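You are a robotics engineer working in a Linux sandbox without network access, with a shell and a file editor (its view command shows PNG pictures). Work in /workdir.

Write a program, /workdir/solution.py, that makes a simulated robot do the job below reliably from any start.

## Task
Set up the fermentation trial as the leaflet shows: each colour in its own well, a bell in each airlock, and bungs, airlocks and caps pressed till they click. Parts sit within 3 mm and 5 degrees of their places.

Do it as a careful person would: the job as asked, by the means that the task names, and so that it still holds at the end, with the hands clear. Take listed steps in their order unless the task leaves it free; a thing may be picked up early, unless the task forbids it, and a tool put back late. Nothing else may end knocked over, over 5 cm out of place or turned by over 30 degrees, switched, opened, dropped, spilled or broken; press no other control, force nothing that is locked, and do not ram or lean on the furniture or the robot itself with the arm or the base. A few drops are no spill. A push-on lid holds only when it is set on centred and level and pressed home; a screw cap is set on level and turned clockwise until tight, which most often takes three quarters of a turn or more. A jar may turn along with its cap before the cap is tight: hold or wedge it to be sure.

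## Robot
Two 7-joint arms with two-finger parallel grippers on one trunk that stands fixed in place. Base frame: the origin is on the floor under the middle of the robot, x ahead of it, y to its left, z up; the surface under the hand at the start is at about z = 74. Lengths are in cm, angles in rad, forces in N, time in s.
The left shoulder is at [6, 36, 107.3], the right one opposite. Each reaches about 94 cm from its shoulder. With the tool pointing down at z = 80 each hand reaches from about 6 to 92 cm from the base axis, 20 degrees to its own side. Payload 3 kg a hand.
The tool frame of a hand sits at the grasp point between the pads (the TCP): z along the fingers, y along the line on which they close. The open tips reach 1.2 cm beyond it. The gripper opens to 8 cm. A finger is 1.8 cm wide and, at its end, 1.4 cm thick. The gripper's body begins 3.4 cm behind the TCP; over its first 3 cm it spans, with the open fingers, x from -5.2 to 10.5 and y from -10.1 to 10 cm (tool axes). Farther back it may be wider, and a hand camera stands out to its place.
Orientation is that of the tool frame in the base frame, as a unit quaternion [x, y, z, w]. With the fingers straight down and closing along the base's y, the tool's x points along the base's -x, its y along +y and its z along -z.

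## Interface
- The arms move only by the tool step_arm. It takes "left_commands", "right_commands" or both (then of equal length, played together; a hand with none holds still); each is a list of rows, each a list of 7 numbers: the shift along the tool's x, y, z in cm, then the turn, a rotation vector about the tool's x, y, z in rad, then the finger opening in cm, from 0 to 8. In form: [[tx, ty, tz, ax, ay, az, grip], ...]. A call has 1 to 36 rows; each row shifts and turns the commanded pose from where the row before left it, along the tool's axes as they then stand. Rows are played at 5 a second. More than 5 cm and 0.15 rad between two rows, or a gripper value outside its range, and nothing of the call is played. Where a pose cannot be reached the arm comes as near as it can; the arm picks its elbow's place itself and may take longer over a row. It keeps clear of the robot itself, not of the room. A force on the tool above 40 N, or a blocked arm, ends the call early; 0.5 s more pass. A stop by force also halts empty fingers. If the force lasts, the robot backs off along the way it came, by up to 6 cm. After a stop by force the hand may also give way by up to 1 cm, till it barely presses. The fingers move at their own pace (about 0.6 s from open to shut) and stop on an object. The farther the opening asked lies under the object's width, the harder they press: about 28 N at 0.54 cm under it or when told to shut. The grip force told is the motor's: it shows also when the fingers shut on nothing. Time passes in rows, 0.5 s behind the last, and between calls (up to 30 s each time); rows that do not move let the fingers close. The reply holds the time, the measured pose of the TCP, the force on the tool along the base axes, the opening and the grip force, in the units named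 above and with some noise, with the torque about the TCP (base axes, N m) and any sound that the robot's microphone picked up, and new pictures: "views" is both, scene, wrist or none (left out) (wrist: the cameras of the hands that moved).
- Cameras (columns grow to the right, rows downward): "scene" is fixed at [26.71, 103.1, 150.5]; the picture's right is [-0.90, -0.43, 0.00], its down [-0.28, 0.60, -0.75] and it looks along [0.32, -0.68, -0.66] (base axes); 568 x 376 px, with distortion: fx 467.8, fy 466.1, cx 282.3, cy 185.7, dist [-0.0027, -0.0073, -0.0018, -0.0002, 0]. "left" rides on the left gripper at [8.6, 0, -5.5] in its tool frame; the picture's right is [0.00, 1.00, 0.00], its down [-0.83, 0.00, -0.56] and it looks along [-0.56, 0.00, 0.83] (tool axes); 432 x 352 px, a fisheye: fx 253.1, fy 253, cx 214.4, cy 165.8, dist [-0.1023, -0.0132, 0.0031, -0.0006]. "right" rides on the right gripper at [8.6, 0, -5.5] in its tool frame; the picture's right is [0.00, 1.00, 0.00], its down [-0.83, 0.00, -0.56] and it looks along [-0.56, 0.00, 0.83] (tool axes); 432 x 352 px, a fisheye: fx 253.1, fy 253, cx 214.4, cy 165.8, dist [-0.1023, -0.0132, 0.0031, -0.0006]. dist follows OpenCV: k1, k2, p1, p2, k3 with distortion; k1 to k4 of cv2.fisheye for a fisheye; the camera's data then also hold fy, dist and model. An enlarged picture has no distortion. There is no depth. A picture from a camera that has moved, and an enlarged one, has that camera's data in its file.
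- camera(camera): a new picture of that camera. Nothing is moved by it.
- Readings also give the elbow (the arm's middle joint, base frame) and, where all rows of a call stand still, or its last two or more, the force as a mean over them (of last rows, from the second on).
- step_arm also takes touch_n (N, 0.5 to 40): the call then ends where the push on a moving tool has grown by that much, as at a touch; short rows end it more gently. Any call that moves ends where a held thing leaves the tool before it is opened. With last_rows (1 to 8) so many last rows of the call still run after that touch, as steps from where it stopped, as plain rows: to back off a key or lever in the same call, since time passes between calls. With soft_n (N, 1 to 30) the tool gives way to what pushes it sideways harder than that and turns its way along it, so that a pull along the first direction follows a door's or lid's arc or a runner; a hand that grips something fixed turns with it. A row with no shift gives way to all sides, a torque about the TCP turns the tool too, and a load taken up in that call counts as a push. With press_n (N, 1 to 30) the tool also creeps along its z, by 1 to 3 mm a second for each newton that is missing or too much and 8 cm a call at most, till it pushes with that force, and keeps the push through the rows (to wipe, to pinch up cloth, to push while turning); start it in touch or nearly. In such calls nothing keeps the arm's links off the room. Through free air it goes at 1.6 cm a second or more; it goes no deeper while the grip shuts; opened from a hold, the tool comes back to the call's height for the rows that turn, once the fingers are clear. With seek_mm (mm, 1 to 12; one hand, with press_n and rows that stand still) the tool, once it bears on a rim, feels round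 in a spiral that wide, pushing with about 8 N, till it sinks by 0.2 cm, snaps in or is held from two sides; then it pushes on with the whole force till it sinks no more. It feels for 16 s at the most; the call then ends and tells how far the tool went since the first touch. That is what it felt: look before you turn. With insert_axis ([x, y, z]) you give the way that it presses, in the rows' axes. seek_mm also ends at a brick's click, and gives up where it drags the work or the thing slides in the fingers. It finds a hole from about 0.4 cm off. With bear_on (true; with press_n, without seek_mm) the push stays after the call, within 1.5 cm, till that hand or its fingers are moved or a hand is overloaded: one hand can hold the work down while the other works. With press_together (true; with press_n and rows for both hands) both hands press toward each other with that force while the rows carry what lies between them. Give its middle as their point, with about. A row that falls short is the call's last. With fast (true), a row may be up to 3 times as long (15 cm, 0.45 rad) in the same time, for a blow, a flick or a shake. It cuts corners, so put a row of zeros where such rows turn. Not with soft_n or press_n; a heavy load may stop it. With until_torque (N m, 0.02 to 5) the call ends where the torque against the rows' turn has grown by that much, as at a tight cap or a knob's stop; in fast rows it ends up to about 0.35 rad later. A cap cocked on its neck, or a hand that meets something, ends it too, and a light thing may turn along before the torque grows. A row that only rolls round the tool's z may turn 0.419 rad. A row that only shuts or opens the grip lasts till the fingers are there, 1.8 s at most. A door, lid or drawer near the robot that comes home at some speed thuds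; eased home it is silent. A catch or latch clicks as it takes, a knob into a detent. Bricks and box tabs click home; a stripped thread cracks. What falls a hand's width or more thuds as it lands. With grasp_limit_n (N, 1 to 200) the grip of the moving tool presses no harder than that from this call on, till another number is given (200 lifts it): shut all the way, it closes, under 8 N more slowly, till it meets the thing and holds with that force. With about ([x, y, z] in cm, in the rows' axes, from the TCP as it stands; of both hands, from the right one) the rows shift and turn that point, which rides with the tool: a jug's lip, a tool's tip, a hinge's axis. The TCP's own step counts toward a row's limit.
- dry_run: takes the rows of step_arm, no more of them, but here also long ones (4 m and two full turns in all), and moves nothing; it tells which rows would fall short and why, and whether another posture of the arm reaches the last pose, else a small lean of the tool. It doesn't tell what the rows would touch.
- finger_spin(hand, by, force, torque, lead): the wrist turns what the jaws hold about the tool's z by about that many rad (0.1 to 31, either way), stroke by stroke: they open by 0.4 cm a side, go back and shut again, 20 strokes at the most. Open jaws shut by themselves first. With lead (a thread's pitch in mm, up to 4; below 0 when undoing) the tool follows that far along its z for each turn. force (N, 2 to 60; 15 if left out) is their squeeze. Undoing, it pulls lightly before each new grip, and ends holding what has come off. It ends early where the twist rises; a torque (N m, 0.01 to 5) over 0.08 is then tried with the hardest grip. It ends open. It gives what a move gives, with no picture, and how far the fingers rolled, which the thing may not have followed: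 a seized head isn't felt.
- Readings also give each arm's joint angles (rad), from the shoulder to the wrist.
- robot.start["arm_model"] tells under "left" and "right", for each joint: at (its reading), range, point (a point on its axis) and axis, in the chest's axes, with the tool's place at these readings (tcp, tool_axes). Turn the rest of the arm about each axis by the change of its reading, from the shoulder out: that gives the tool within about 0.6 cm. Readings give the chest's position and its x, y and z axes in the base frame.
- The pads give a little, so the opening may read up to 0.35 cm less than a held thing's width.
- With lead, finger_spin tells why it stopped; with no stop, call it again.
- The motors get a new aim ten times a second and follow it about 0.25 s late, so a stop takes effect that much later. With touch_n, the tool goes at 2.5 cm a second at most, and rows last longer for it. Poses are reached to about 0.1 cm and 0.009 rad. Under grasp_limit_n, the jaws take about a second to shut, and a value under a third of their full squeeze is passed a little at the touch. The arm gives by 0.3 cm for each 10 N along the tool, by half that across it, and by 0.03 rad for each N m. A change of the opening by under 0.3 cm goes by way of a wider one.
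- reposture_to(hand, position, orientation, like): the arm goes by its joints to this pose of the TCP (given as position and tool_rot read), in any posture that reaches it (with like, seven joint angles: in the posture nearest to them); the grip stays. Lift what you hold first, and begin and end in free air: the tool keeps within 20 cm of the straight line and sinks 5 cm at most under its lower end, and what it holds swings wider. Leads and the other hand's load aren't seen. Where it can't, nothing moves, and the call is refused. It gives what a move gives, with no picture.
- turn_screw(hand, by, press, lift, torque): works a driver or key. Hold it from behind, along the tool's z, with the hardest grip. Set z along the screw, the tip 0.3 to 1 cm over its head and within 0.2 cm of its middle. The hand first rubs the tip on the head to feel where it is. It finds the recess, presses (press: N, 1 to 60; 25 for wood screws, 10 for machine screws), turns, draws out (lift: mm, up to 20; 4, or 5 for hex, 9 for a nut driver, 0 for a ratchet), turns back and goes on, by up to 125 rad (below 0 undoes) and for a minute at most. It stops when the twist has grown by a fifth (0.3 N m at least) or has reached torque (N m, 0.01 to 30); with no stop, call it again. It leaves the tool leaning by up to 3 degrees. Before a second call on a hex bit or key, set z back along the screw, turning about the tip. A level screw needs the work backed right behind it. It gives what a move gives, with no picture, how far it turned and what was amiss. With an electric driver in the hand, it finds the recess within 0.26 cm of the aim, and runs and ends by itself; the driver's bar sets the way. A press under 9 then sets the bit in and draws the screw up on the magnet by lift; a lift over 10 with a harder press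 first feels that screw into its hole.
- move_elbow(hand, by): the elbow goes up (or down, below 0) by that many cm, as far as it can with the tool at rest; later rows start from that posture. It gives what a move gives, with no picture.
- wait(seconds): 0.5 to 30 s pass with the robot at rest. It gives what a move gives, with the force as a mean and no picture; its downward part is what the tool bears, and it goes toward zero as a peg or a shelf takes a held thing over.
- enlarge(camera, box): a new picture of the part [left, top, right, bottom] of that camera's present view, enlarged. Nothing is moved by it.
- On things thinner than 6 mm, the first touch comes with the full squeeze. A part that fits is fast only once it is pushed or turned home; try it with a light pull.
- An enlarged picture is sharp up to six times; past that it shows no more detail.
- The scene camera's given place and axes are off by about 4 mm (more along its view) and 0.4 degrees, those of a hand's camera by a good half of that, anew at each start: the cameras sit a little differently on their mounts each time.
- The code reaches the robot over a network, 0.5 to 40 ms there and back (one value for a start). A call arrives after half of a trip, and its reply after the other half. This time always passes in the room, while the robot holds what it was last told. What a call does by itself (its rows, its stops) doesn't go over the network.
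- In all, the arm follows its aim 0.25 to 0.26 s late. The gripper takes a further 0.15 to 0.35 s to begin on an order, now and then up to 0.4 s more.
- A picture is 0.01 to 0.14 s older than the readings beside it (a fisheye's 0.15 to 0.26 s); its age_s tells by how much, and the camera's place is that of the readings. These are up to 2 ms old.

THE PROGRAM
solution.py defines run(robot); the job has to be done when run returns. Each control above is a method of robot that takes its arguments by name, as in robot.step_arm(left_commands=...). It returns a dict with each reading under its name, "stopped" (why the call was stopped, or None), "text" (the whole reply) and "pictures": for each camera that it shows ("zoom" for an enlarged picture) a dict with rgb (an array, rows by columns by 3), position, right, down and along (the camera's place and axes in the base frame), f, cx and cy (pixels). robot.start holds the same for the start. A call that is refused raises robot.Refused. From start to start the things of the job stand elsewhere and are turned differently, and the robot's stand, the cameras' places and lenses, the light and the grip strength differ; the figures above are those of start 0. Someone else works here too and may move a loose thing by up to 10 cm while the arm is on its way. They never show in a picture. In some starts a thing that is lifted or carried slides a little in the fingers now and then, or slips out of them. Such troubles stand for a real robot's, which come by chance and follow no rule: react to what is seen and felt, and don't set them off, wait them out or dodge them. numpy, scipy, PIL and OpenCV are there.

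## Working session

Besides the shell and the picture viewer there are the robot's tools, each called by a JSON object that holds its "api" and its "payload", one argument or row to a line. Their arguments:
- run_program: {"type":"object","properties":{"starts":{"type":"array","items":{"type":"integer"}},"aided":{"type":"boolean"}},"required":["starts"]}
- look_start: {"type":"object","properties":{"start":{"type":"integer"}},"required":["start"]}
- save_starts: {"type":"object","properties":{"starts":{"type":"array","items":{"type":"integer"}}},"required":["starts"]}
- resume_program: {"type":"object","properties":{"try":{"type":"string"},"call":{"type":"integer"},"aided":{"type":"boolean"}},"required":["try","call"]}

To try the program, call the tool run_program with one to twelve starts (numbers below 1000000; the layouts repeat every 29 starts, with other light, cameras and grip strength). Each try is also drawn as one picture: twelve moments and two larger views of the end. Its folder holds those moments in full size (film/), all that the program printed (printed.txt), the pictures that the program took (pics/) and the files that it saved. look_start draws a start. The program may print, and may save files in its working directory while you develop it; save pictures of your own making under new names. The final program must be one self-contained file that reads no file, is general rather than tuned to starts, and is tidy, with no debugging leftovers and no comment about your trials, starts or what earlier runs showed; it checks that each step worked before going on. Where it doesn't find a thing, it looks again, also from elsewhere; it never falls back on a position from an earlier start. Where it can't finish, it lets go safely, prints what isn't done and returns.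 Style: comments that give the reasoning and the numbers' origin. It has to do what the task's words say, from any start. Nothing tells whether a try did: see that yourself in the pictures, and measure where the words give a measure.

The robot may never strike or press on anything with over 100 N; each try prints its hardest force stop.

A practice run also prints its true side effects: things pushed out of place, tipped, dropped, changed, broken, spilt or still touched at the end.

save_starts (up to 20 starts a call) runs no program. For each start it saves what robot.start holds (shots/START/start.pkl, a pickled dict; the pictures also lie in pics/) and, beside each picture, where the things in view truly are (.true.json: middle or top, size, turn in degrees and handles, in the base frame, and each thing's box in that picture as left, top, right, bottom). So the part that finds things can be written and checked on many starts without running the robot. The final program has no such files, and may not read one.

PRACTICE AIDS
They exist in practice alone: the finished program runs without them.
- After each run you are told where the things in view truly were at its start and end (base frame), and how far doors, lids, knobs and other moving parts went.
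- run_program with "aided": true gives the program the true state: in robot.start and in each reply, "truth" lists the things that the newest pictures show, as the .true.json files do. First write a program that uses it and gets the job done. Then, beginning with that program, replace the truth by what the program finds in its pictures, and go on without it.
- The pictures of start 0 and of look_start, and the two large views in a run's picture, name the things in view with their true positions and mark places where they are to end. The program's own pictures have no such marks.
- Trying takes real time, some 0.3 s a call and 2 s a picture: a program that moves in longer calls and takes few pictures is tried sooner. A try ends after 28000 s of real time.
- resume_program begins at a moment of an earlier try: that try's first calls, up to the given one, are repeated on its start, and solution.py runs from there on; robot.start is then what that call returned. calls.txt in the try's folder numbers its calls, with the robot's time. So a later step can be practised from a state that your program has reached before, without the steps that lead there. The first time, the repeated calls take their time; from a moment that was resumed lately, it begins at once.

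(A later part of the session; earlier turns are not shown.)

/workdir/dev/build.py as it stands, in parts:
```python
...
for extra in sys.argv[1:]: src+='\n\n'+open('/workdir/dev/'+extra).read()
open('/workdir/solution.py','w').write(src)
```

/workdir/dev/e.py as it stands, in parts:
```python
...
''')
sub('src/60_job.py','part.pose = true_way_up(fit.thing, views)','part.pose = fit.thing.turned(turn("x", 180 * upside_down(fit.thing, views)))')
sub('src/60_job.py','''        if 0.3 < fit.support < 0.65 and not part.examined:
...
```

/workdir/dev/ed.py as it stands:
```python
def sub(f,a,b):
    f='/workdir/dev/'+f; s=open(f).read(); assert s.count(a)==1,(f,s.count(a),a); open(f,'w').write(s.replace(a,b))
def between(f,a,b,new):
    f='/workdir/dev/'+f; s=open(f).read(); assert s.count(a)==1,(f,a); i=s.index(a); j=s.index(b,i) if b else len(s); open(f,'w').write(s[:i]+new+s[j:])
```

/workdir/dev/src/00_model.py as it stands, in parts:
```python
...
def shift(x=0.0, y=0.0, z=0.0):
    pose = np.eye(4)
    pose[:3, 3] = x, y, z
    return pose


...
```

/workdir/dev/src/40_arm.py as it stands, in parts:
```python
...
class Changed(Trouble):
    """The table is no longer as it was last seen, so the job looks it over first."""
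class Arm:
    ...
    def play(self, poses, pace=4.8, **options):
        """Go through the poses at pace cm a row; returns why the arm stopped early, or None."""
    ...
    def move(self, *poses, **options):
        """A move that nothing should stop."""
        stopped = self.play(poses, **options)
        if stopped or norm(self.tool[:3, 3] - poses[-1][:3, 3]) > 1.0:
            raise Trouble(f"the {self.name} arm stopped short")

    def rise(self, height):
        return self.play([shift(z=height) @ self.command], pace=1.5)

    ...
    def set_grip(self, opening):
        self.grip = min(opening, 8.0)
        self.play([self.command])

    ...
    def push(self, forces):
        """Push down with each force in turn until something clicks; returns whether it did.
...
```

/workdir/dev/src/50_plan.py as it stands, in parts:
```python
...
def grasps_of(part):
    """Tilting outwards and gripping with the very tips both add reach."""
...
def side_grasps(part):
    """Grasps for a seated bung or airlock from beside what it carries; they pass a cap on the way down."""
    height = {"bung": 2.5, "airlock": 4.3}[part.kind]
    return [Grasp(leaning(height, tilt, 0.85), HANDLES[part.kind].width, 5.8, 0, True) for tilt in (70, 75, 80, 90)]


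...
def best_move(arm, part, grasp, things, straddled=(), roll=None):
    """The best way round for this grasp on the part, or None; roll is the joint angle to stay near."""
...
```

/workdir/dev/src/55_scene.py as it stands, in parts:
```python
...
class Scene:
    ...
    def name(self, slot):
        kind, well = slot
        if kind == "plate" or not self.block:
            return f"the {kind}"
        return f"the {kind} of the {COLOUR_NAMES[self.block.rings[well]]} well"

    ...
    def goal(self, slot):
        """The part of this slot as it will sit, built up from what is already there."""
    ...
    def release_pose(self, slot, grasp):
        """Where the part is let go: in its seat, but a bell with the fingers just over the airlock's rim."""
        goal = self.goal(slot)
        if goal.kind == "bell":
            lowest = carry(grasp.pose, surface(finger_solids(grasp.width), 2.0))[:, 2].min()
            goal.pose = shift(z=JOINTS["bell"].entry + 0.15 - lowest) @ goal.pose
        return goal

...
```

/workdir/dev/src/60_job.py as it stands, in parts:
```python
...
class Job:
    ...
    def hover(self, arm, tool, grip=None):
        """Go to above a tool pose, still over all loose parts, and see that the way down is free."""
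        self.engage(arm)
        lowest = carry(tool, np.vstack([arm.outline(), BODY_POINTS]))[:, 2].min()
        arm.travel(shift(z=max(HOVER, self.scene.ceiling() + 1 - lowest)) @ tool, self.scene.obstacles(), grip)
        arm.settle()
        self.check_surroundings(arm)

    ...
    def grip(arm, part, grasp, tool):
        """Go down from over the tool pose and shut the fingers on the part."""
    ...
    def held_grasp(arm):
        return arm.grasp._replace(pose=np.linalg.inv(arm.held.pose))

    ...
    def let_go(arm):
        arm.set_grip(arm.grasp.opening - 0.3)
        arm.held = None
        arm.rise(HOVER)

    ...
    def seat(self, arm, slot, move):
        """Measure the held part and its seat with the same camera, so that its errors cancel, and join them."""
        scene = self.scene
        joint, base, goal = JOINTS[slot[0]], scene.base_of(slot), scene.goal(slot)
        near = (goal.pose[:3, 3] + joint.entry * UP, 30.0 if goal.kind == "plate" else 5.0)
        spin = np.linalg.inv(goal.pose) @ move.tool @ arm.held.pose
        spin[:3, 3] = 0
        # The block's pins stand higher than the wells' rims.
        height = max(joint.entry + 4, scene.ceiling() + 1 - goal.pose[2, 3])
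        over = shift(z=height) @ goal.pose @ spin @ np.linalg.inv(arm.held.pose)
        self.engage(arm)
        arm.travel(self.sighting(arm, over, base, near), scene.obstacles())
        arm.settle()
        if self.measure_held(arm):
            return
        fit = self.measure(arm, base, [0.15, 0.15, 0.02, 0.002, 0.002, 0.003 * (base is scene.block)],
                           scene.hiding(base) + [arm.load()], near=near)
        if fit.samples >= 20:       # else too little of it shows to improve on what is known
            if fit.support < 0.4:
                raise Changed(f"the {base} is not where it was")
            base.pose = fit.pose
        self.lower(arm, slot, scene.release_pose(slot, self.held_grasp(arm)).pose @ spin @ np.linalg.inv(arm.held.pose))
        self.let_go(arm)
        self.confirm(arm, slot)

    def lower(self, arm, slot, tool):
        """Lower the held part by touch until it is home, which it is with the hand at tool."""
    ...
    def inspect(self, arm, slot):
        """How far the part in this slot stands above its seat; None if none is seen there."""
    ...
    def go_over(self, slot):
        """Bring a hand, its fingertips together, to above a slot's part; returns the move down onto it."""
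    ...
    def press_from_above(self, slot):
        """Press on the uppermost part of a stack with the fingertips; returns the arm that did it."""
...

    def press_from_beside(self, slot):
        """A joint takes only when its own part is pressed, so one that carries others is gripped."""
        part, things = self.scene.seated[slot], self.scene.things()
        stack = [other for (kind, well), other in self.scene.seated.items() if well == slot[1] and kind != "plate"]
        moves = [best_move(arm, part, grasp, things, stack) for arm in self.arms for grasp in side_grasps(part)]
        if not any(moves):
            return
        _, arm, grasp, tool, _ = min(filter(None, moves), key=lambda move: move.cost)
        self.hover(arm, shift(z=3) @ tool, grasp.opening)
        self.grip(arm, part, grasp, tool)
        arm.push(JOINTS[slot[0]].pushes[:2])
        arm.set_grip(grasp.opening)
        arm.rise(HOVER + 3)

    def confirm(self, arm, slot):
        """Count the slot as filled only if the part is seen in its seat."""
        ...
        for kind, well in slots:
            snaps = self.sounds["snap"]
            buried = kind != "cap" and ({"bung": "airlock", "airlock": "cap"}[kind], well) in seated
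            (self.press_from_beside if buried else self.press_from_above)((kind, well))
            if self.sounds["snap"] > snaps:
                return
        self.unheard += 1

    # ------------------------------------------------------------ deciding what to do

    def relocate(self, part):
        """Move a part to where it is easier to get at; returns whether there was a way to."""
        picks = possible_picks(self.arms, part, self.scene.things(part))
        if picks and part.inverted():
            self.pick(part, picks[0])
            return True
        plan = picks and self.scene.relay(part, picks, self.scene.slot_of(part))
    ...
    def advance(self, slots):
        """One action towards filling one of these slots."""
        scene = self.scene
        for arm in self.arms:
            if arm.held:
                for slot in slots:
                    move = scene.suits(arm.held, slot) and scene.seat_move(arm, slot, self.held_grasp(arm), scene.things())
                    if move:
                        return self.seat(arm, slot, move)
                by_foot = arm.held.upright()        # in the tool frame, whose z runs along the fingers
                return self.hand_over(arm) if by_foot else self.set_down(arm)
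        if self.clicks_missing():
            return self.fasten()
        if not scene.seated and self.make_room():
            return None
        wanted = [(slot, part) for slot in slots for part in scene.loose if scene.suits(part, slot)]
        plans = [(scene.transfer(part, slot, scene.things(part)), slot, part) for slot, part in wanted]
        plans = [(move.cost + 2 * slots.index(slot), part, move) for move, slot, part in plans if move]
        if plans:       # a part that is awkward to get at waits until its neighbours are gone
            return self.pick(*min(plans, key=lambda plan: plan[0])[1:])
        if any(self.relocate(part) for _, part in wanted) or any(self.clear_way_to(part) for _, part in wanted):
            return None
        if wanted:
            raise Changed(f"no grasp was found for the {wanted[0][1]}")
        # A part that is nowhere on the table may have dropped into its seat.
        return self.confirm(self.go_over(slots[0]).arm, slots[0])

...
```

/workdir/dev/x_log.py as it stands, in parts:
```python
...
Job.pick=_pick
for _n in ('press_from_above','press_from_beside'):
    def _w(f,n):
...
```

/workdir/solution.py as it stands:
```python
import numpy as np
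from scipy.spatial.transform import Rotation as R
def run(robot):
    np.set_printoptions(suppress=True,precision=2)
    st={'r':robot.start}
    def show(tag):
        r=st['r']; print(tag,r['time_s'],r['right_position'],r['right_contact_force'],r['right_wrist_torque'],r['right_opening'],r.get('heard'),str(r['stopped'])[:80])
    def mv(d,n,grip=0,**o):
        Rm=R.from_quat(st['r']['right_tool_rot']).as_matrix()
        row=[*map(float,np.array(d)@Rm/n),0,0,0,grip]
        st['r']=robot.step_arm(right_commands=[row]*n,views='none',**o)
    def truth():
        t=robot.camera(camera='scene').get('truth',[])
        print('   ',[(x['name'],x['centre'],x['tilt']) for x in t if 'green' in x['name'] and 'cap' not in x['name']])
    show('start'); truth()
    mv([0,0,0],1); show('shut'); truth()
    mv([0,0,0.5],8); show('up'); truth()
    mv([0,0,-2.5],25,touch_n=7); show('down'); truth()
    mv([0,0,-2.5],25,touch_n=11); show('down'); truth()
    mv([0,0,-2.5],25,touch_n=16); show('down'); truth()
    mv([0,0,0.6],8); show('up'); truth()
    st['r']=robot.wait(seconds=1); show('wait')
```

```bash
cd /workdir/dev; python - <<'EOF'
import sys; sys.path.insert(0,'/workdir/dev')
from ed import *
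f='src/60_job.py'
sub(f,'''        self.lower(arm, slot, scene.release_pose(slot, self.held_grasp(arm)).pose @ spin @ np.linalg.inv(arm.held.pose))
        self.let_go(arm)
        self.confirm(arm, slot)
''','''        release, snaps = scene.release_pose(slot, self.held_grasp(arm)), self.sounds["snap"]
        self.lower(arm, slot, release.pose @ spin @ np.linalg.inv(arm.held.pose))
        self.let_go(arm)
        self.confirm(arm, slot, clicked=self.sounds["snap"] > snaps)
''')
between(f,'    def press_from_beside(self, slot):','    # ------------------------------------------------------------ deciding what to do','''    def confirm(self, arm, slot, clicked):
        """Count the slot as filled only if the part is seen in its seat; press it if it is not quite home."""
        height = self.inspect(arm, slot)
        if height is not None and slot[0] != "bell" and (height > 0.25 or JOINTS[slot[0]].pushes and not clicked):
            height = self.inspect(self.press_from_above(slot), slot)
        if height is None or height > 0.3:
            raise Changed(f"{self.scene.name(slot)} is not seen in its seat")
        self.scene.seated[slot] = self.scene.goal(slot)

    def clicks_missing(self):
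        """A joint snaps as it takes and pops when it comes apart again."""
        joints = sum(bool(JOINTS[kind].pushes) for kind, _ in self.scene.seated)
        return joints - self.sounds["snap"] + self.sounds["pop"] - self.unheard > 0

    def refit(self, slot):
        """Grip a seated part, lift it a little and push it home; returns whether it clicked.

        A joint takes only when its own part is pressed, and after a pop only from some way out.
        If it is fast, the lift merely raises the bottle a little in its well.
        """
        part, things = self.scene.seated[slot], self.scene.things()
        stack = [other for (kind, well), other in self.scene.seated.items() if well == slot[1] and kind != "plate"]
        buried = any(JOINTS[other.kind].base == part.kind for other in stack if other.kind != "bell")
        grasps = side_grasps(part) if buried else [grasp for grasp in grasps_of(part) if grasp.cost < 1]
        moves = [move for arm in self.arms for grasp in grasps if (move := best_move(arm, part, grasp, things, stack))]
        if not moves:
            return False
        _, arm, grasp, tool, _ = min(moves, key=lambda move: move.cost + move.grasp.cost)
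        snaps = self.sounds["snap"]
        self.hover(arm, shift(z=3) @ tool, grasp.opening)
        self.grip(arm, part, grasp, tool)
        try:
            if self.sounds["snap"] == snaps:
                arm.play([shift(z=0.5) @ arm.command], pace=0.1)
                arm.push(JOINTS[slot[0]].pushes[:2 if buried else None])
        finally:
            arm.set_grip(grasp.opening)
        arm.rise(HOVER + 3)
        return self.sounds["snap"] > snaps

    def fasten(self):
        """Refit the joints in turn until the missing click is heard.

        The likeliest to be loose are those last worked on, above all the bung, which bears most leverage.
        """
        last = next(reversed(self.scene.seated))[1]
        slots = [slot for slot in SLOTS if slot in self.scene.seated and JOINTS[slot[0]].pushes]
        slots.sort(key=lambda slot: slot[1] != last)
        nearest = [slot for slot in slots if slot[1] == last]
        if not any(self.refit(slot) for slot in nearest + slots):
            self.unheard += 1

''')
sub(f,"return self.confirm(self.go_over(slots[0]).arm, slots[0])","return self.confirm(self.go_over(slots[0]).arm, slots[0], clicked=False)")
sub('x_log.py',"('press_from_above','press_from_beside')","('press_from_above','refit')")
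EOF
cat ed.py; grep -n "def press_from_above" -A40 src/60_job.py | head -30
```

```text
def sub(f,a,b):
    f='/workdir/dev/'+f; s=open(f).read(); assert s.count(a)==1,(f,s.count(a),a); open(f,'w').write(s.replace(a,b))
def between(f,a,b,new):
    f='/workdir/dev/'+f; s=open(f).read(); assert s.count(a)==1,(f,a); i=s.index(a); j=s.index(b,i) if b else len(s); open(f,'w').write(s[:i]+new+s[j:])
347:    def press_from_above(self, slot):
348-        """Press on the uppermost part of a stack with the fingertips; returns the arm that did it."""
349-        move = self.go_over(slot)
350-        arm = move.arm
351-        arm.set_grip(move.grasp.opening)
352-        arm.move(shift(z=2.5) @ move.tool, pace=1.5)
353-        snaps = self.sounds["snap"]
354-        arm.play([shift(z=-0.6) @ move.tool], pace=0.15, touch_n=2)
355-        if self.sounds["snap"] == snaps:
356-            arm.push(JOINTS[slot[0]].pushes or [JOINTS[slot[0]].touch])
357-        arm.rise(HOVER)
358-        arm.set_grip(6.0)
359-        return arm
360-
361-    def confirm(self, arm, slot, clicked):
362-        """Count the slot as filled only if the part is seen in its seat; press it if it is not quite home."""
363-        height = self.inspect(arm, slot)
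364-        if height is not None and slot[0] != "bell" and (height > 0.25 or JOINTS[slot[0]].pushes and not clicked):
365-            height = self.inspect(self.press_from_above(slot), slot)
366-        if height is None or height > 0.3:
367-            raise Changed(f"{self.scene.name(slot)} is not seen in its seat")
368-        self.scene.seated[slot] = self.scene.goal(slot)
369-
370-    def clicks_missing(self):
371-        """A joint snaps as it takes and pops when it comes apart again."""
372-        joints = sum(bool(JOINTS[kind].pushes) for kind, _ in self.scene.seated)
373-        return joints - self.sounds["snap"] + self.sounds["pop"] - self.unheard > 0
374-
375-    def refit(self, slot):
376-        """Grip a seated part, lift it a little and push it home; returns whether it clicked.
```

```bash
cd /workdir/dev; cat src/10_vision.py src/20_find.py
```

```text
# ---------------------------------------------------------------- pictures

WOOD_COLOUR = np.array([150, 128, 95], np.float32)   # pictures are scaled to show the table so


def hues(rgb):
    """How strongly pixels show each colour; 1 is where it mixes half and half with the table."""
    red, green, blue = np.moveaxis(rgb / np.maximum(rgb.sum(-1, keepdims=True), 1.0), -1, 0)
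    return {RED: (red - green - 0.67 * (green - blue)) / 0.13,
            GREEN: (green - np.maximum(red, blue)) / 0.05,
            BLUE: (blue - np.maximum(red, green)) / 0.05,
            YELLOW: (np.minimum(red, green) - blue - 0.09) / 0.11,
            WOOD: (red - blue) / 0.085}


def classify(rgb):
    hue, brightest = hues(rgb), rgb.max(-1)
    dim = brightest < 58
    # Dim pixels need twice the hue: the brown bottles have a faint one of their own.
    tests = {colour: (hue[colour] > 1 + dim) & (brightest > 24) for colour in COLOUR_NAMES}
    tests.update({DARK: dim, WOOD: hue[WOOD] > 1})
    return np.select(list(tests.values()), list(tests), PALE).astype(np.uint8)


class Camera:
    """What is learnt about a hand camera: its error on the mount and its colour gain."""

    def __init__(self):
        self.correction = np.eye(4)
        self.gain = np.ones(3, np.float32)

    def balance(self, views):
        """Scale the colours so that the table looks typical."""
        grid = np.mgrid[80:350:4, 40:220:4].reshape(2, -1).T        # the picture above the fingers
        pixels = np.vstack([view.raw[grid[:, 1], grid[:, 0]] for view in views])
        x, y, _ = np.vstack([view.ground(grid, TABLE_Z) for view in views]).T
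        # Under a colour cast wood may look grey, so it is first told by its place before the robot.
        wood = (x > 28) & (x < 76) & (np.abs(y) < 45)
        for _ in range(3):
            self.gain = WOOD_COLOUR / np.median(pixels[wood], 0)
            wood = classify(pixels * self.gain) == WOOD


class View:
    """A picture from a hand camera, with the hand's pose, opening and load at that moment."""

    def __init__(self, picture, camera, tool, opening, load=()):
        self.camera, self.picture, self.tool, self.load = camera, picture, tool, list(load)
        self.raw = ndimage.gaussian_filter(picture["rgb"].astype(np.float32), (0.6, 0.6, 0))
        self.size = np.array(self.raw.shape[1::-1])
        self.focal = np.array([picture["f"], picture.get("fy", picture["f"])])
        self.centre = np.array([picture["cx"], picture["cy"]])
        self.fisheye = picture.get("model") == "fisheye"
        axes = np.array([picture["right"], picture["down"], picture["along"]]).T
        self.mount = motion(picture["position"], Rotation.from_matrix(axes).as_rotvec())
        self.hand = placed(tool, finger_solids(opening) + HAND_BODY[:1])

    @property
    def pose(self):
        return self.mount @ self.camera.correction

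    @property
    def eye(self):
        return self.pose[:3, 3]

    def _bend(self, angle):
        """Distance from the picture's centre, in focal lengths, of a ray at this angle."""
        if not self.fisheye:
            return np.tan(np.minimum(angle, 1.5))
        angle = np.minimum(angle, 1.3)      # the lens's polynomial folds back beyond this
        return angle * (1 + sum(k * angle ** (2 * i + 2) for i, k in enumerate(self.picture["dist"])))

    def project(self, points):
        seen = local(self.pose, points)
        angle = np.arctan2(norm(seen[..., :2]), seen[..., 2])
        return unit(seen[..., :2]) * self._bend(angle)[..., None] * self.focal + self.centre

    def rays(self, pixels):
        flat = (pixels - self.centre) / self.focal
        angles = np.linspace(0, 1.3, 400)
        angle = np.interp(norm(flat), self._bend(angles), angles)[..., None]
        return np.concatenate([unit(flat) * np.sin(angle), np.cos(angle)], -1) @ self.pose[:3, :3].T

    def ground(self, pixels, z):
        rays = self.rays(pixels)
        return self.eye + rays * (z - self.eye[2]) / np.minimum(rays[..., 2:], -1e-3)

    def scale(self, point):
        """Pixels per cm at a point."""
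        return self.focal[0] / norm(point - self.eye)

    def contains(self, pixels, border=0):
        inside = ((pixels >= border) & (pixels <= self.size - 1 - border)).all(-1)
        # A fisheye's picture ends in a black ring 0.9 focal lengths from its centre.
        return inside & (norm((pixels - self.centre) / self.focal) < (0.89 if self.fisheye else 9))

    def colours(self, pixels):
        where = pixels.astype(np.float32)
        return cv2.remap(self.raw, where[..., 0], where[..., 1], cv2.INTER_LINEAR,
                         borderMode=cv2.BORDER_REPLICATE) * self.camera.gain

    def labels(self, known=(), table=None):
        """The material in each pixel; HIDDEN where the hand, known things or the floor show."""
        coarse = np.stack(np.meshgrid(*(np.arange(1, n, 3.0) for n in self.size)), -1)
        rays = self.rays(coarse)
        hidden = ~self.contains(coarse) | blocked(self.hand, self.eye, rays, 0.4)
        hidden |= blocked(self.load + [solid for thing in known for solid in thing.solids()], self.eye, rays, 0.6)
        if table is not None:
            hidden |= table.inside(self.ground(coarse, TABLE_Z)) < 1.0
        hidden = cv2.resize(hidden.astype(np.uint8), tuple(self.size), interpolation=cv2.INTER_NEAREST)
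        return np.where(hidden, np.uint8(HIDDEN), classify(self.raw * self.camera.gain))


# ---------------------------------------------------------------- finding things

MAP_STEP = 0.5
MAP_X, MAP_Y = np.arange(15, 120, MAP_STEP), np.arange(-85, 105, MAP_STEP)   # all that the arms reach
MAP = np.stack(np.meshgrid(MAP_X, MAP_Y, 0.0, indexing="ij"), -1)[:, :, 0]


def overhead(views, z, known=(), table=None):
    """Map of the level z: for each material, the share of the views that show it there."""
    votes = np.zeros((HIDDEN + 1,) + MAP.shape[:2], np.float32)
    points = MAP + z * UP
    for view in views:
        pixels = view.project(points).astype(np.float32)
        labels = cv2.remap(view.labels(known, table), pixels, None, cv2.INTER_NEAREST,
                           borderMode=cv2.BORDER_CONSTANT, borderValue=HIDDEN)
        # Near views are sharper and less often blocked.
        votes += (labels == np.arange(HIDDEN + 1)[:, None, None]) * (30 / norm(points - view.eye)) ** 3
    return votes[:HIDDEN] / np.maximum(votes[:HIDDEN].sum(0), 1e-6)


class Table:
    """The table top's outline: the hull of the largest patch of wood."""

    def __init__(self, views):
        wood = ndimage.binary_opening(overhead(views, TABLE_Z)[WOOD] > 0.6, iterations=2)
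        patches, _ = ndimage.label(wood)
        cells = np.argwhere(patches == np.bincount(patches[wood]).argmax())
        hull = cv2.fillConvexPoly(np.zeros(wood.shape, np.uint8), cv2.convexHull(cells[:, ::-1].astype(np.int32)), 1)
        self.depth = ndimage.distance_transform_edt(np.pad(hull, 1))[1:-1, 1:-1] * MAP_STEP

    def inside(self, points):
        """How far points lie within the table's edge (0 beyond it)."""
        cells = (points[..., :2] - MAP[0, 0, :2]) / MAP_STEP
        return ndimage.map_coordinates(self.depth, np.moveaxis(cells, -1, 0), order=1)


def best_match(pattern, headings):
    """Best place and heading on the maps for a pattern.

    pattern(x, y) lists (map, region, weight); the score adds up the regions' weighted means.
    """
    span = np.arange(-26, 26.1, MAP_STEP)
    grid = np.stack(np.meshgrid(span, span, 0.0, indexing="ij"), -1)[:, :, 0]
    best = (-np.inf, None)
    for heading in headings:
        x, y, _ = np.moveaxis(local(turn("z", heading), grid), -1, 0)
        score = sum(cv2.filter2D(layer, -1, (region * weight / region.sum()).astype(np.float32),
                                 borderType=cv2.BORDER_CONSTANT) for layer, region, weight in pattern(x, y))
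        if score.max() > best[0]:
            cell = np.unravel_index(score.argmax(), score.shape)
            best = (score.max(), shift(*MAP[cell][:2], TABLE_Z) @ turn("z", heading))
    return best


def within(x, y, half_length, half_width):
    return (np.abs(x) < half_length) & (np.abs(y) < half_width)


def from_wells(x, y):
    return np.min([np.hypot(x - well, y) for well in WELLS], 0)


def find_block(views, table):
    """The block, by its three rings, with their colours in the order of WELLS; or None."""
    shares = overhead(views, TABLE_Z + BLOCK_TOP, table=table)
    tinted = shares[[RED, GREEN, BLUE]].sum(0)

    def pattern(x, y):
        ring = np.abs(from_wells(x, y) - np.mean(RING)) < 0.35
        return [(tinted, ring, 0.6), (shares[PALE], within(x, y, 16, 4.4) & ~ring, 0.4)]

    score, pose = best_match(pattern, range(0, 180, 3))
    if score < 0.45:    # plain pale ground scores 0.4
        return None
    x, y, _ = np.moveaxis(local(pose, MAP), -1, 0)
    rings = [np.abs(np.hypot(x - well, y) - np.mean(RING)) < 0.5 for well in WELLS]
    block = Thing("block", pose=pose)
    block.rings = max(itertools.permutations((RED, GREEN, BLUE)),
                      key=lambda order: sum(shares[colour][ring].sum() for colour, ring in zip(order, rings)))
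    return block


def find_plate(views, known, table):
    """The plate, a pale strip with three holes; or None."""
    matches = []
    for lift in (STAND_TOP, 0.0, 3.2):      # the last for a plate that has fallen on something
        pale = overhead(views, TABLE_Z + lift + PLATE[2], known, table)[PALE]

        def pattern(x, y):
            strip, hole = within(x, y, *PLATE[:2]), from_wells(x, y)
            return [(pale, strip & (hole > NECK_HOLE), 1.0), (pale, hole < 1.4, -0.5),
                    (pale, within(x, y, 17.5, 4.3) & ~within(x, y, 16.2, 3.3), -0.5)]

        score, pose = best_match(pattern, range(0, 180, 3))
        matches.append((score, Thing("plate", pose=shift(z=lift) @ pose)))
    score, plate = max(matches, key=lambda match: match[0])
    return plate if score > 0.4 else None


def find_leaflet(views, known, table):
    """The leaflet, by its lower edge: paper behind it and wood before it; or None."""
    shares = overhead(views, TABLE_Z, known, table)

    def pattern(x, y):
        return [(shares[PALE], within(x, y - 3, 21, 3), 1.0), (shares[PALE], within(x, y + 1.2, 21, 1), -0.5),
                (shares[WOOD], within(np.abs(x) - 23.5, y - 1, 2, 2), 0.3)]

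    score, pose = best_match(pattern, range(-135, -44, 3))    # it faces the robot
    return Thing("leaflet", pose=pose) if score > 0.6 else None


def find_rack(views, known, table):
    """The airlock rack, a pale bar that only has to be kept clear of; or None."""
    pale = overhead(views, TABLE_Z + 3.3, known, table)[PALE]
    score, pose = best_match(lambda x, y: [(pale, within(x, y, 9.5, 2), 1.0)], range(0, 180, 3))
    return Thing("rack", pose=pose) if score > 0.7 else None


def paint(part, view):
    """The part as the view would show it: a patch of materials, and its top left pixel."""
    profile = PROFILES[part.kind]
    rings = profile[:, :1, None] * circle(16) + profile[:, 1:2, None] * UP
    pixels = view.project(carry(part.pose, rings))
    border = int(0.9 * view.scale(part.middle())) + 3
    corner = np.floor(pixels.min((0, 1))).astype(int) - border
    patch = np.zeros(np.ceil(pixels.max((0, 1)) - corner).astype(int)[::-1] + border, np.uint8)
    levels = (profile[:-1, 1] + profile[1:, 1]) / 2
    for face in np.argsort(-np.abs(levels - local(part.pose, view.eye)[2])):    # the far faces first
        material = {TINT: part.colour, CLEAR: PALE}.get(profile[face, 2], DARK)
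        hull = cv2.convexHull(np.rint((pixels[face:face + 2].reshape(-1, 2) - corner) * 16).astype(np.int32))
        cv2.fillConvexPoly(patch, hull, int(material), shift=4)
    return patch, corner


def crop(labels, corner, shape):
    rows, columns = (np.arange(n) + start for n, start in zip(shape, corner[::-1]))
    outside = ((rows < 0) | (rows >= labels.shape[0]))[:, None] | (columns < 0) | (columns >= labels.shape[1])
    return np.where(outside, HIDDEN, labels.take(rows, 0, mode="clip").take(columns, 1, mode="clip"))


def likeness(part, view, labels):
    """Overlap (0 to 1) of the painted part with the picture, the view's weight, and what it shows there."""
    if not view.contains(view.project(part.middle())):
        return 0.0, 0.0, np.zeros(HIDDEN + 1)
    patch, corner = paint(part, view)
    seen = crop(labels, corner, patch.shape)
    something = (seen != WOOD) & (seen != HIDDEN)
    body = (patch != WOOD) & (seen != HIDDEN)
    halo = (cv2.distanceTransform(np.uint8(patch == WOOD), cv2.DIST_L2, 3) < 0.8 * view.scale(part.middle()))
    # Another material than expected counts a little: blur, glints and labels cause that.
    hits = (body & (seen == patch)).sum() * 0.7 + (body & something).sum() * 0.3
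    overlap = hits / max((body | (halo & something)).sum(), 1)
    weight = (body.sum() / (patch != WOOD).sum()) ** 2 * view.scale(part.middle()) ** 2
    return overlap, weight, np.bincount(seen[halo], minlength=HIDDEN + 1)


def rate(part, sights):
    overlaps, weights, counts = zip(*(likeness(part, *sight) for sight in sights))
    # The constant, a third of a full view's weight, holds back guesses from mere glimpses.
    return np.dot(overlaps, weights) / (sum(weights) + 10), sum(counts)


def patches(view, labels):
    """(centre pixel, area in square cm, count of each material) of all that is not table."""
    # The seam between red and grey has the table's hue, so thin gaps are closed first.
    something = ndimage.binary_opening(ndimage.binary_closing((labels != WOOD) & (labels != HIDDEN)), iterations=2)
    marks, _ = ndimage.label(something)
    for number, window in enumerate(ndimage.find_objects(marks), 1):
        mask = marks[window] == number
        centre = (np.argwhere(mask).mean(0) + [span.start for span in window])[::-1]
        area = mask.sum() / view.scale(view.ground(centre, TABLE_Z + 2)) ** 2
        if area > 2.0:    # half of a bell seen from above
            yield centre, area, np.bincount(labels[window][mask], minlength=HIDDEN + 1)


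def attitudes(kind):
    yield resting(kind, "upright")
    if kind in ("bung", "airlock"):     # a cap or a bell has the same outline either way up
        yield resting(kind, "inverted")
    yield from (resting(kind, "lying", heading) for heading in range(0, 360, 30))


def guesses(view, labels):
    """For each patch in one view, the best fitting pose of each kind of part that it may be."""
    for centre, area, counts in patches(view, labels):
        colour = max(COLOUR_NAMES, key=lambda colour: counts[colour])
        main = counts.argmax()
        if main == YELLOW:
            kinds = ["bell"]
        elif main == PALE:
            kinds = ["airlock"]
        else:
            kinds = ["bottle"] if area > 24 else ["bung", "cap"] if main != DARK else []
        for kind in kinds:
            options = []
            for rest in attitudes(kind):
                part = Thing(kind, colour, rest)
                z = part.middle()[2]
                part.pose = shift(*view.ground(centre, z)[:2]) @ rest
                for _ in range(2):      # line up the centre of what would be in sight
                    patch, corner = paint(part, view)
                    shown = np.argwhere((patch != WOOD) & (crop(labels, corner, patch.shape) != HIDDEN))
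                    painted = shown.mean(0)[::-1] + corner if len(shown) else centre
                    part.pose = shift(*(view.ground(centre, z) - view.ground(painted, z))) @ part.pose
                options.append((likeness(part, view, labels)[0], part))
            # One view often cannot tell standing from lying, so upright is always kept too.
            best = max(options, key=lambda option: option[0])
            yield from (part for overlap, part in {id(o): o for o in (options[0], best)}.values() if overlap > 0.4)


def polish(part, sights):
    """Slide and turn a part to where it agrees best with all views; returns that agreement."""
    score = rate(part, sights)[0]
    for step in (0.8, 0.4, 0.2):
        moves = [shift(x=step), shift(y=step)] + ([turn("z", 20 * step)] if part.lying() else [])
        for move in moves + [np.linalg.inv(move) for move in moves]:
            about = shift(*part.middle())
            moved = part.at(about @ move @ np.linalg.inv(about) @ part.pose)
            better = rate(moved, sights)[0]
            if better > score:
                score, part.pose = better, moved.pose
    return score


def find_parts(views, known, table):
    """All round parts on the table, the surest first."""
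    sights = [(view, view.labels(known, table)) for view in views]
    rated = [(*rate(part, sights), part) for sight in sights for part in guesses(*sight)]
    candidates = []
    for score, counts, part in sorted(rated, key=lambda entry: -entry[0]):
        if score < 0.25 or any(other.kind == part.kind and norm(other.middle() - part.middle()) < 2
                               and dot(other.pose[:3, 2], part.pose[:3, 2]) > 0.5 for other in candidates):
            continue
        if part.kind != "bell":     # an airlock's thin band shows its colour in few of the views
            part.colour = max((RED, GREEN, BLUE), key=lambda colour: counts[colour])
        part.score = polish(part, sights) + 0.03 * part.pose[2, 2]     # in doubt it stands upright
        candidates.append(part)
    found = []
    for part in sorted(candidates, key=lambda part: -part.score):
        room = 0.8 * PROFILES[part.kind][:, 0].max()
        if part.score > 0.35 and all(distance(solid, part.middle()) > room
                                     for other in found for solid in other.solids()):
            found.append(part)
    return found
```

```bash
cd /workdir/dev; cat src/30_measure.py; cat build.py; python -m pyflakes --version; python -m pylint --version
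```

```text
# ---------------------------------------------------------------- measuring by edges
# An edge sample is a row: a point (3), the edge's direction (3), a direction into the
# material that it bounds (3), and that material.

def edge_rows(points, along, inward, material):
    columns = [np.broadcast_to(part, points.shape) for part in (points, along, inward)]
    return np.column_stack(columns + [np.broadcast_to(material, len(points))])


def line_edge(start, end, inward, material, spacing):
    start, end = np.array(start, float), np.array(end, float)
    count = max(1, int(norm(end - start) / spacing))
    points = start + (np.arange(count)[:, None] + 0.5) / count * (end - start)
    return edge_rows(points, unit(end - start), inward, material)


def ring_edge(x, z, radius, material, inside):
    radial = circle(max(10, int(12 * radius)))
    return edge_rows([x, 0, z] + radius * radial, np.cross(UP, radial), -radial if inside else radial, material)


def round_edges(part, eye):
    """Outlines and colour borders of a round part, for an eye given in the part's frame."""
    profile = PROFILES[part.kind]
    materials = np.where(profile[:, 2] == TINT, part.colour, profile[:, 2])
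    slopes = unit(np.diff(profile[:, :2], axis=0))
    rows = []
    for i in range(1, len(profile) - 1):
        (radius, z, _), radial = profile[i], circle(max(12, int(26 * profile[i, 0])))
        points = radius * radial + z * UP
        below, above = (radial * dr + dz * UP for dr, dz in slopes[i - 1:i + 1])
        seen_below, seen_above = (dot(radial * dz - dr * UP, eye - points) > 0 for dr, dz in slopes[i - 1:i + 1])
        border = materials[i - 1] != materials[i] or materials[i] == CLEAR
        use_below = seen_below & (~seen_above | (materials[i - 1] < materials[i]))
        rows.append(edge_rows(points, np.cross(UP, radial), np.where(use_below[:, None], -below, above),
                              np.where(use_below, materials[i - 1], materials[i]))
                    [(seen_below != seen_above) | (border & seen_below)])
        # The two lines along which the sight grazes the face above this circle.
        (dr, dz), (next_radius, next_z, _) = slopes[i], profile[i + 1]
        grazing = (radius + dr / max(dz, 1e-6) * (eye[2] - z)) / max(norm(eye[:2]), 1e-6)
        if next_z - z > 0.4 and abs(grazing) < 0.95:
            for side in (-1, 1):
                angle = np.arctan2(eye[1], eye[0]) + side * np.arccos(grazing)
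                out = np.array([np.cos(angle), np.sin(angle), 0])
                rows.append(line_edge(radius * out + z * UP, next_radius * out + next_z * UP, -out, materials[i], 0.25))
    rows = np.vstack(rows)
    path = rows[:, None, :3] + unit(eye - rows[:, None, :3]) * np.arange(0.1, 12, 0.15)[:, None]
    width = np.interp(path[..., 2], profile[1:-1, 1], profile[1:-1, 0], left=0, right=0)
    return rows[~(norm(path[..., :2]) < width - 0.04).any(1)]      # not behind the part itself


def strip_edges(half_length, half_width, z):
    x, y = half_length, half_width
    return [row for side in (-1, 1) for row in (
        line_edge((1 - x, side * y, z), (x - 1, side * y, z), (0, -side, 0), PALE, 0.6),
        line_edge((side * x, 1 - y, z), (side * x, y - 1, z), (-side, 0, 0), PALE, 0.4))]


def plate_edges(eye):
    """The plate's outlines: upper edges where a wall faces away from the eye, else lower ones."""
    rows = np.vstack(strip_edges(*PLATE) + [ring_edge(x, PLATE[2], NECK_HOLE, PALE, False) for x in WELLS])
    facing = dot(rows[:, 6:9], eye - rows[:, :3]) < 0
    rows[facing, 2] = 0
    # A hole's lower edge shows only where the sight passes through its upper opening.
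    top = rows[:, :3] + (eye - rows[:, :3]) * PLATE[2] / max(eye[2], 1)
    covered = facing & within(top[:, 0], top[:, 1], *PLATE[:2]) & (from_wells(top[:, 0], top[:, 1]) > NECK_HOLE)
    return rows[~covered]


def edges_of(thing, eye):
    if thing.kind in PROFILES:
        return round_edges(thing, local(thing.pose, eye))
    if thing.kind == "plate":
        return plate_edges(local(thing.pose, eye))
    if thing.kind == "block":
        rows = [ring_edge(x, BLOCK_TOP, radius, colour, radius == RING[1])
                for x, colour in zip(WELLS, thing.rings) for radius in RING]
    elif thing.kind == "rack":
        rows = strip_edges(9.5, 2.0, 3.3)
    else:
        up_sheet = SHEET[:3, 1]
        rows = [line_edge((-21, 0, 0), (21, 0, 0), up_sheet, PALE, 0.8)] + [
            line_edge((x, 0, 0), (x, 0, 0) + 20 * up_sheet, (-np.sign(x), 0, 0), PALE, 0.8) for x in (-21, 21)]
    return np.vstack(rows)


def visible_edges(thing, view, others):
    """The thing's edge samples, in the base frame, that nothing hides from the view."""
    rows = edges_of(thing, view.eye)
    rows[:, :3] = carry(thing.pose, rows[:, :3])
    rows[:, 3:9] = (rows[:, 3:9].reshape(-1, 3) @ thing.pose[:3, :3].T).reshape(-1, 6)
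    sight = rows[:, :3] - view.eye
    solids = view.hand + [solid for other in others for solid in other.solids()]
    hidden = blocked(solids, view.eye, unit(sight), 0.08, norm(sight) - 0.3)
    return rows[~hidden & view.contains(view.project(rows[:, :3]), 4)]


def edge_evidence(view, rows, reach):
    """Look across each edge sample, reach cm to both sides.

    Returns the samples' pixels and normals, the offsets looked at (in pixels), and for each
    sample and offset how much an edge of the right kind shows there (0 to 1).
    """
    pixels = view.project(rows[:, :3])
    along = unit(view.project(rows[:, :3] + 0.01 * rows[:, 3:6]) - pixels)
    normals = along[:, ::-1] * [1, -1]
    normals *= -np.sign(dot(view.project(rows[:, :3] + 0.01 * rows[:, 6:9]) - pixels, normals) + 1e-9)[:, None]
    count = int(2 * reach * view.scale(rows[:, :3].mean(0))) + 12
    offsets = np.arange(-count, count + 1) * 0.5
    across = pixels[:, None] + offsets[:, None] * normals[:, None]
    rgb = sum(view.colours(across + aside * along[:, None]) for aside in (-1.5, 0, 1.5)) / 3
    slope = norm(ndimage.gaussian_filter1d(rgb, 1.5, axis=1, order=1)) * 2

    # Going outwards, the sample's material has to fade: by hue, by darkness or by paleness.
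    # A pale thing in the hand's shadow is darker than the table, but still greyer.
    hue, light = hues(rgb), np.log(rgb[..., 2] + rgb[..., 1] + 20)
    material = rows[:, 9:]

    def fall(signal):
        return np.roll(signal, 5, 1) - np.roll(signal, -5, 1)

    fade = np.select([material == colour for colour in COLOUR_NAMES] + [material == DARK, material == CLEAR],
                     [fall(hue[colour]) for colour in COLOUR_NAMES] + [-fall(light) / 0.25, np.abs(fall(light)) / 0.04],
                     np.maximum(fall(light) / 0.08, -fall(hue[WOOD]) / 0.5))
    peak = (slope >= np.roll(slope, 1, 1)) & (slope > np.roll(slope, -1, 1)) & view.contains(across, 2)
    evidence = peak * np.clip(fade, 0, 1) * slope / (slope + 1.5)      # grain gives slopes of about 1
    evidence[:, :5] = evidence[:, -5:] = 0
    before, after = np.roll(slope, 1, 1), np.roll(slope, -1, 1)
    exact = offsets + 0.25 * (after - before) / np.maximum(2 * slope - before - after, 1e-6)
    return pixels, normals, np.where(peak, exact, offsets), evidence


class Fit:
    """Moves a thing, within a given spread, until its edges lie on those in the views.

    The six unknowns are a shift and a turn in the axes of `frame`; `spread` holds their
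    standard deviations.  With `camera`, that camera's error on its mount is fitted as well.
    """

    def __init__(self, thing, views, spread, others=(), frame=None, camera=None):
        self.thing, self.views, self.others, self.camera = thing.at(thing.pose), views, others, camera
        self.frame = shift(*thing.middle()) if frame is None else frame
        self.start = np.linalg.inv(self.frame) @ thing.pose
        # A hand camera sits about 0.2 cm and 0.25 degrees off its stated place.
        self.spread = np.maximum(np.r_[spread, [0.25] * 3 + [0.006] * 3 if camera else []], 1e-4)
        self.state = np.zeros(len(self.spread))
        random = np.random.default_rng(0)
        for share in (1.0, 0.4, 0.15):
            self._search(share * self.spread * random.standard_normal((3000, len(self.state))))
        for tolerance in (3, 2, 1.3, 1, 1):
            self._refine(tolerance)
        self._apply(self.state)
        self.pose = self.thing.pose

    def _apply(self, state):
        self.thing.pose = self.frame @ motion(state[:3], state[3:6]) @ self.start
        if self.camera:
            self.camera.correction = motion(state[6:9], state[9:])

    def _look(self, view, reach):
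        """Edge evidence at the present state, and how each unknown moves the samples across their edges."""
        self._apply(self.state)
        rows = visible_edges(self.thing, view, self.others)
        if len(rows) < 8:
            return None
        pixels, normals, offsets, evidence = edge_evidence(view, rows, reach)
        own, gradient = local(self.thing.pose, rows[:, :3]), []
        for nudge in np.eye(len(self.state)) * 1e-4:
            self._apply(self.state + nudge)
            gradient.append(dot(view.project(carry(self.thing.pose, own)) - pixels, normals) / 1e-4)
        # An edge counts as met within a pixel, or within the 0.03 cm to which sizes are known.
        return np.transpose(gradient), offsets, evidence, max(1.0, 0.03 * view.scale(self.thing.middle()))

    def _looks(self, reach):
        return [look for look in (self._look(view, reach) for view in self.views) if look]

    def _search(self, steps):
        """Take the best of many random steps, so that no stray edge nearby catches the fit."""
        steps[0] = 0
        score = np.zeros(len(steps))
        samples = 0
        for gradient, offsets, evidence, slack in self._looks(3 * steps[:, :3].std(0).max() + 0.3):
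            moved = steps @ gradient.T
            blur = 2 * max(slack, 0.15 * np.sqrt((moved ** 2).mean()))
            soft = np.minimum(ndimage.gaussian_filter1d(evidence, blur, axis=1, mode="constant") * 2.5 * blur, 1)
            index = np.clip(np.rint(2 * moved).astype(int) + offsets.shape[1] // 2, 0, offsets.shape[1] - 1)
            score += soft[np.arange(len(soft)), index].sum(1)
            samples += len(soft)
        prior = (((self.state + steps) / self.spread) ** 2).sum(1)
        self.state = self.state + steps[np.argmax(score / max(samples, 1) - 0.008 * prior)]

    def _refine(self, tolerance):
        """One step of weighted least squares towards the nearest edges."""
        information, pull = np.diag(self.spread ** -2.0), -self.state / self.spread ** 2
        met = []
        for gradient, offsets, evidence, slack in self._looks(0.3):
            weights = evidence * np.exp(-0.5 * (offsets / (1.3 * tolerance * slack)) ** 2)
            nearest = np.arange(len(weights)), weights.argmax(1)
            # Neighbouring samples share their errors: a view is worth about 30 free ones.
            weight = weights[nearest] * min(1, 30 / len(weights)) / (0.5 * slack) ** 2
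            information += gradient.T @ (gradient * weight[:, None])
            pull += gradient.T @ (weight * offsets[nearest])
            met += list(weights[nearest] > 0.25)
        self.state = self.state + np.linalg.solve(information, pull)
        self.samples, self.support = len(met), np.mean(met) if met else 0.0


def facing(part, eye):
    """Sine of the angle at which an eye looks at the nearer end of a part; below 0 for its underside."""
    seen = local(part.pose, eye)
    return unit(seen - np.clip(seen[..., 2:], 0, part.height()) * UP)[..., 2]


def upside_down(part, views):
    """Whether a bell or cap, whose outline is the same either way up, has its opening where the top should be."""
    view = max(views, key=lambda view: abs(facing(part, view.eye)))
    angle = facing(part, view.eye)
    if part.kind not in MOUTHS or abs(angle) < 0.25:
        return False
    rings = np.array([(MOUTHS[part.kind] + out) * circle(48) for out in (-0.15, 0.1)]) + (angle > 0) * part.height() * UP
    inside, outside = np.log(view.colours(view.project(carry(part.pose, rings))).sum(-1) + 10)
    # A closed end is lit evenly to within 5 %; at an open one the brightness jumps by 18 % or more.
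    return (np.median(np.abs(outside - inside)) > 0.11) == (angle > 0)


def fit_fallen(part, views, others):
    """The best fit for a part that may lean on something or point the other way; or None."""
    size = np.ptp(surface(SOLIDS[part.kind], 5.0), axis=0)
    # The spread about each axis moves the part's ends by 0.7 cm at most.
    angles = np.minimum(1.4 / np.array([size[1:].max(), size[::2].max(), size[:2].max()]), 0.15)
    ends = [np.eye(4)] + [turn("x", 180)] * (part.kind in ("bottle", "bung", "airlock"))
    leans = [motion((0, 0, 0), 2.7 * angles * way) for way in circle(8)]
    starts = [part.turned(end) for end in ends] + [shift(z=0.8) @ part.turned(lean) for lean in leans]
    fits = []
    for start in starts:
        fit = Fit(part.at(start), views, [0.7, 0.7, 0.7, *angles], others, start @ shift(z=part.height() / 2))
        # A bung on its head also looks like an upright one that has sunk into the table.
        if surface(fit.thing.solids(), 1.0)[:, 2].min() > TABLE_Z - 0.6:
            fits.append(fit)
            if fit.support > 0.9:
                break
    return max(fits, key=lambda fit: fit.support, default=None)
import glob,sys
src=''.join(open(f).read() for f in sorted(glob.glob('/workdir/dev/src/*.py')))
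for extra in sys.argv[1:]: src+='\n\n'+open('/workdir/dev/'+extra).read()
open('/workdir/solution.py','w').write(src)
python3.13: No module named pyflakes
python3.13: No module named pylint
```

```bash
cd /workdir/dev; python build.py; cat > lint.py <<'EOF'
import ast,re,collections
s=open('/workdir/solution.py').read(); t=ast.parse(s)
words=collections.Counter(re.findall(r'\w+',re.sub(r'#.*','',s)))
for n in ast.walk(t):
    if isinstance(n,(ast.FunctionDef,ast.ClassDef)) and words[n.name]<2 and not n.name.startswith('__'): print('unused def',n.name)
    if isinstance(n,ast.FunctionDef):
        loads={x.id for x in ast.walk(n) if isinstance(x,ast.Name) and isinstance(x.ctx,ast.Load)}
        for x in ast.walk(n):
            if isinstance(x,ast.Name) and isinstance(x.ctx,ast.Store) and x.id not in loads and x.id!='_': print('unused local',n.name,x.id)
        for a in n.args.args:
            if a.arg not in loads and a.arg!='self': print('unused arg',n.name,a.arg)
        rets=[x for x in ast.walk(n) if isinstance(x,ast.Return)]
        if any(r.value is not None for r in rets) and (any(r.value is None for r in rets) or not isinstance(n.body[-1],(ast.Return,ast.Raise,ast.Try))): print('returns',n.name)
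for n in t.body:
    if isinstance(n,ast.Assign):
        for x in ast.walk(n):
            if isinstance(x,ast.Name) and isinstance(x.ctx,ast.Store) and words[x.id]<2: print('unused const',x.id)
st={x.attr for x in ast.walk(t) if isinstance(x,ast.Attribute) and isinstance(x.ctx,ast.Store)}
ld={x.attr for x in ast.walk(t) if isinstance(x,ast.Attribute) and isinstance(x.ctx,ast.Load)}
print('attrs never read',st-ld)
for i,l in enumerate(s.split('\n'),1):
    if len(l)>120: print(i,len(l),l.strip())
print(len(s.split('\n')),'lines')
EOF
python lint.py; grep -nE "trial|start |run |practice|earlier" /workdir/solution.py | head -40
```

```text
unused def run
returns lower
unused const PIN_HOLE
attrs never read set()
803 121 rings = np.array([(MOUTHS[part.kind] + out) * circle(48) for out in (-0.15, 0.1)]) + (angle > 0) * part.height() * UP
1204 122 grasps = [Grasp(leaning(lowest + finger_reach(tilt), tilt), 5.5, 7.3, (tilt / 15) ** 2, True) for tilt in (0, 10, 20)]
1560 132 tools = np.array([shift(*points.mean(0)) @ turn("z", spin) @ leaning(0, tilt) @ shift(*(-CAMERA_PLACE - far * CAMERA_SIGHT))
1614 121 if not shadow and norm(place - arm.tool[:3, 3]) < 35 and all(norm(place - old) > 4 for old in self.oddities):
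1691 128 arm.held = part.at(motion(miss[:3, 3] * [1, 0, 1], rotation_vector(miss) * [0, 1, 0]) @ np.linalg.inv(tool) @ part.pose)
1942 125 fine = self.scene.transfer(part, slot, later) if part.kind == "plate" else possible_picks(self.arms, part, later)
1953 123 move = scene.suits(arm.held, slot) and scene.seat_move(arm, slot, self.held_grasp(arm), scene.things())
2026 lines
1:"""Sets up the fermentation trial: bottles, neck plate, bungs, airlocks, bells and caps.
473:    rows, columns = (np.arange(n) + start for n, start in zip(shape, corner[::-1]))
507:        centre = (np.argwhere(mask).mean(0) + [span.start for span in window])[::-1]
596:    points = start + (np.arange(count)[:, None] + 0.5) / count * (end - start)
726:        self.start = np.linalg.inv(self.frame) @ thing.pose
818:    for start in starts:
819:        fit = Fit(part.at(start), views, [0.7, 0.7, 0.7, *angles], others, start @ shift(z=part.height() / 2))
929:    """Paths from over start to over end, the low and direct ones first."""
1456:        earlier = [other for step in STEPS[:list(JOINTS).index(slot[0])] for other in step if other not in self.seated]
1457:        gone = [part] + [loose for loose in self.loose if any(self.suits(loose, other) for other in earlier)]
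1458:        return self.things(*gone) + [self.goal(other) for other in earlier]
2019:            print("The trial is set up.")
```

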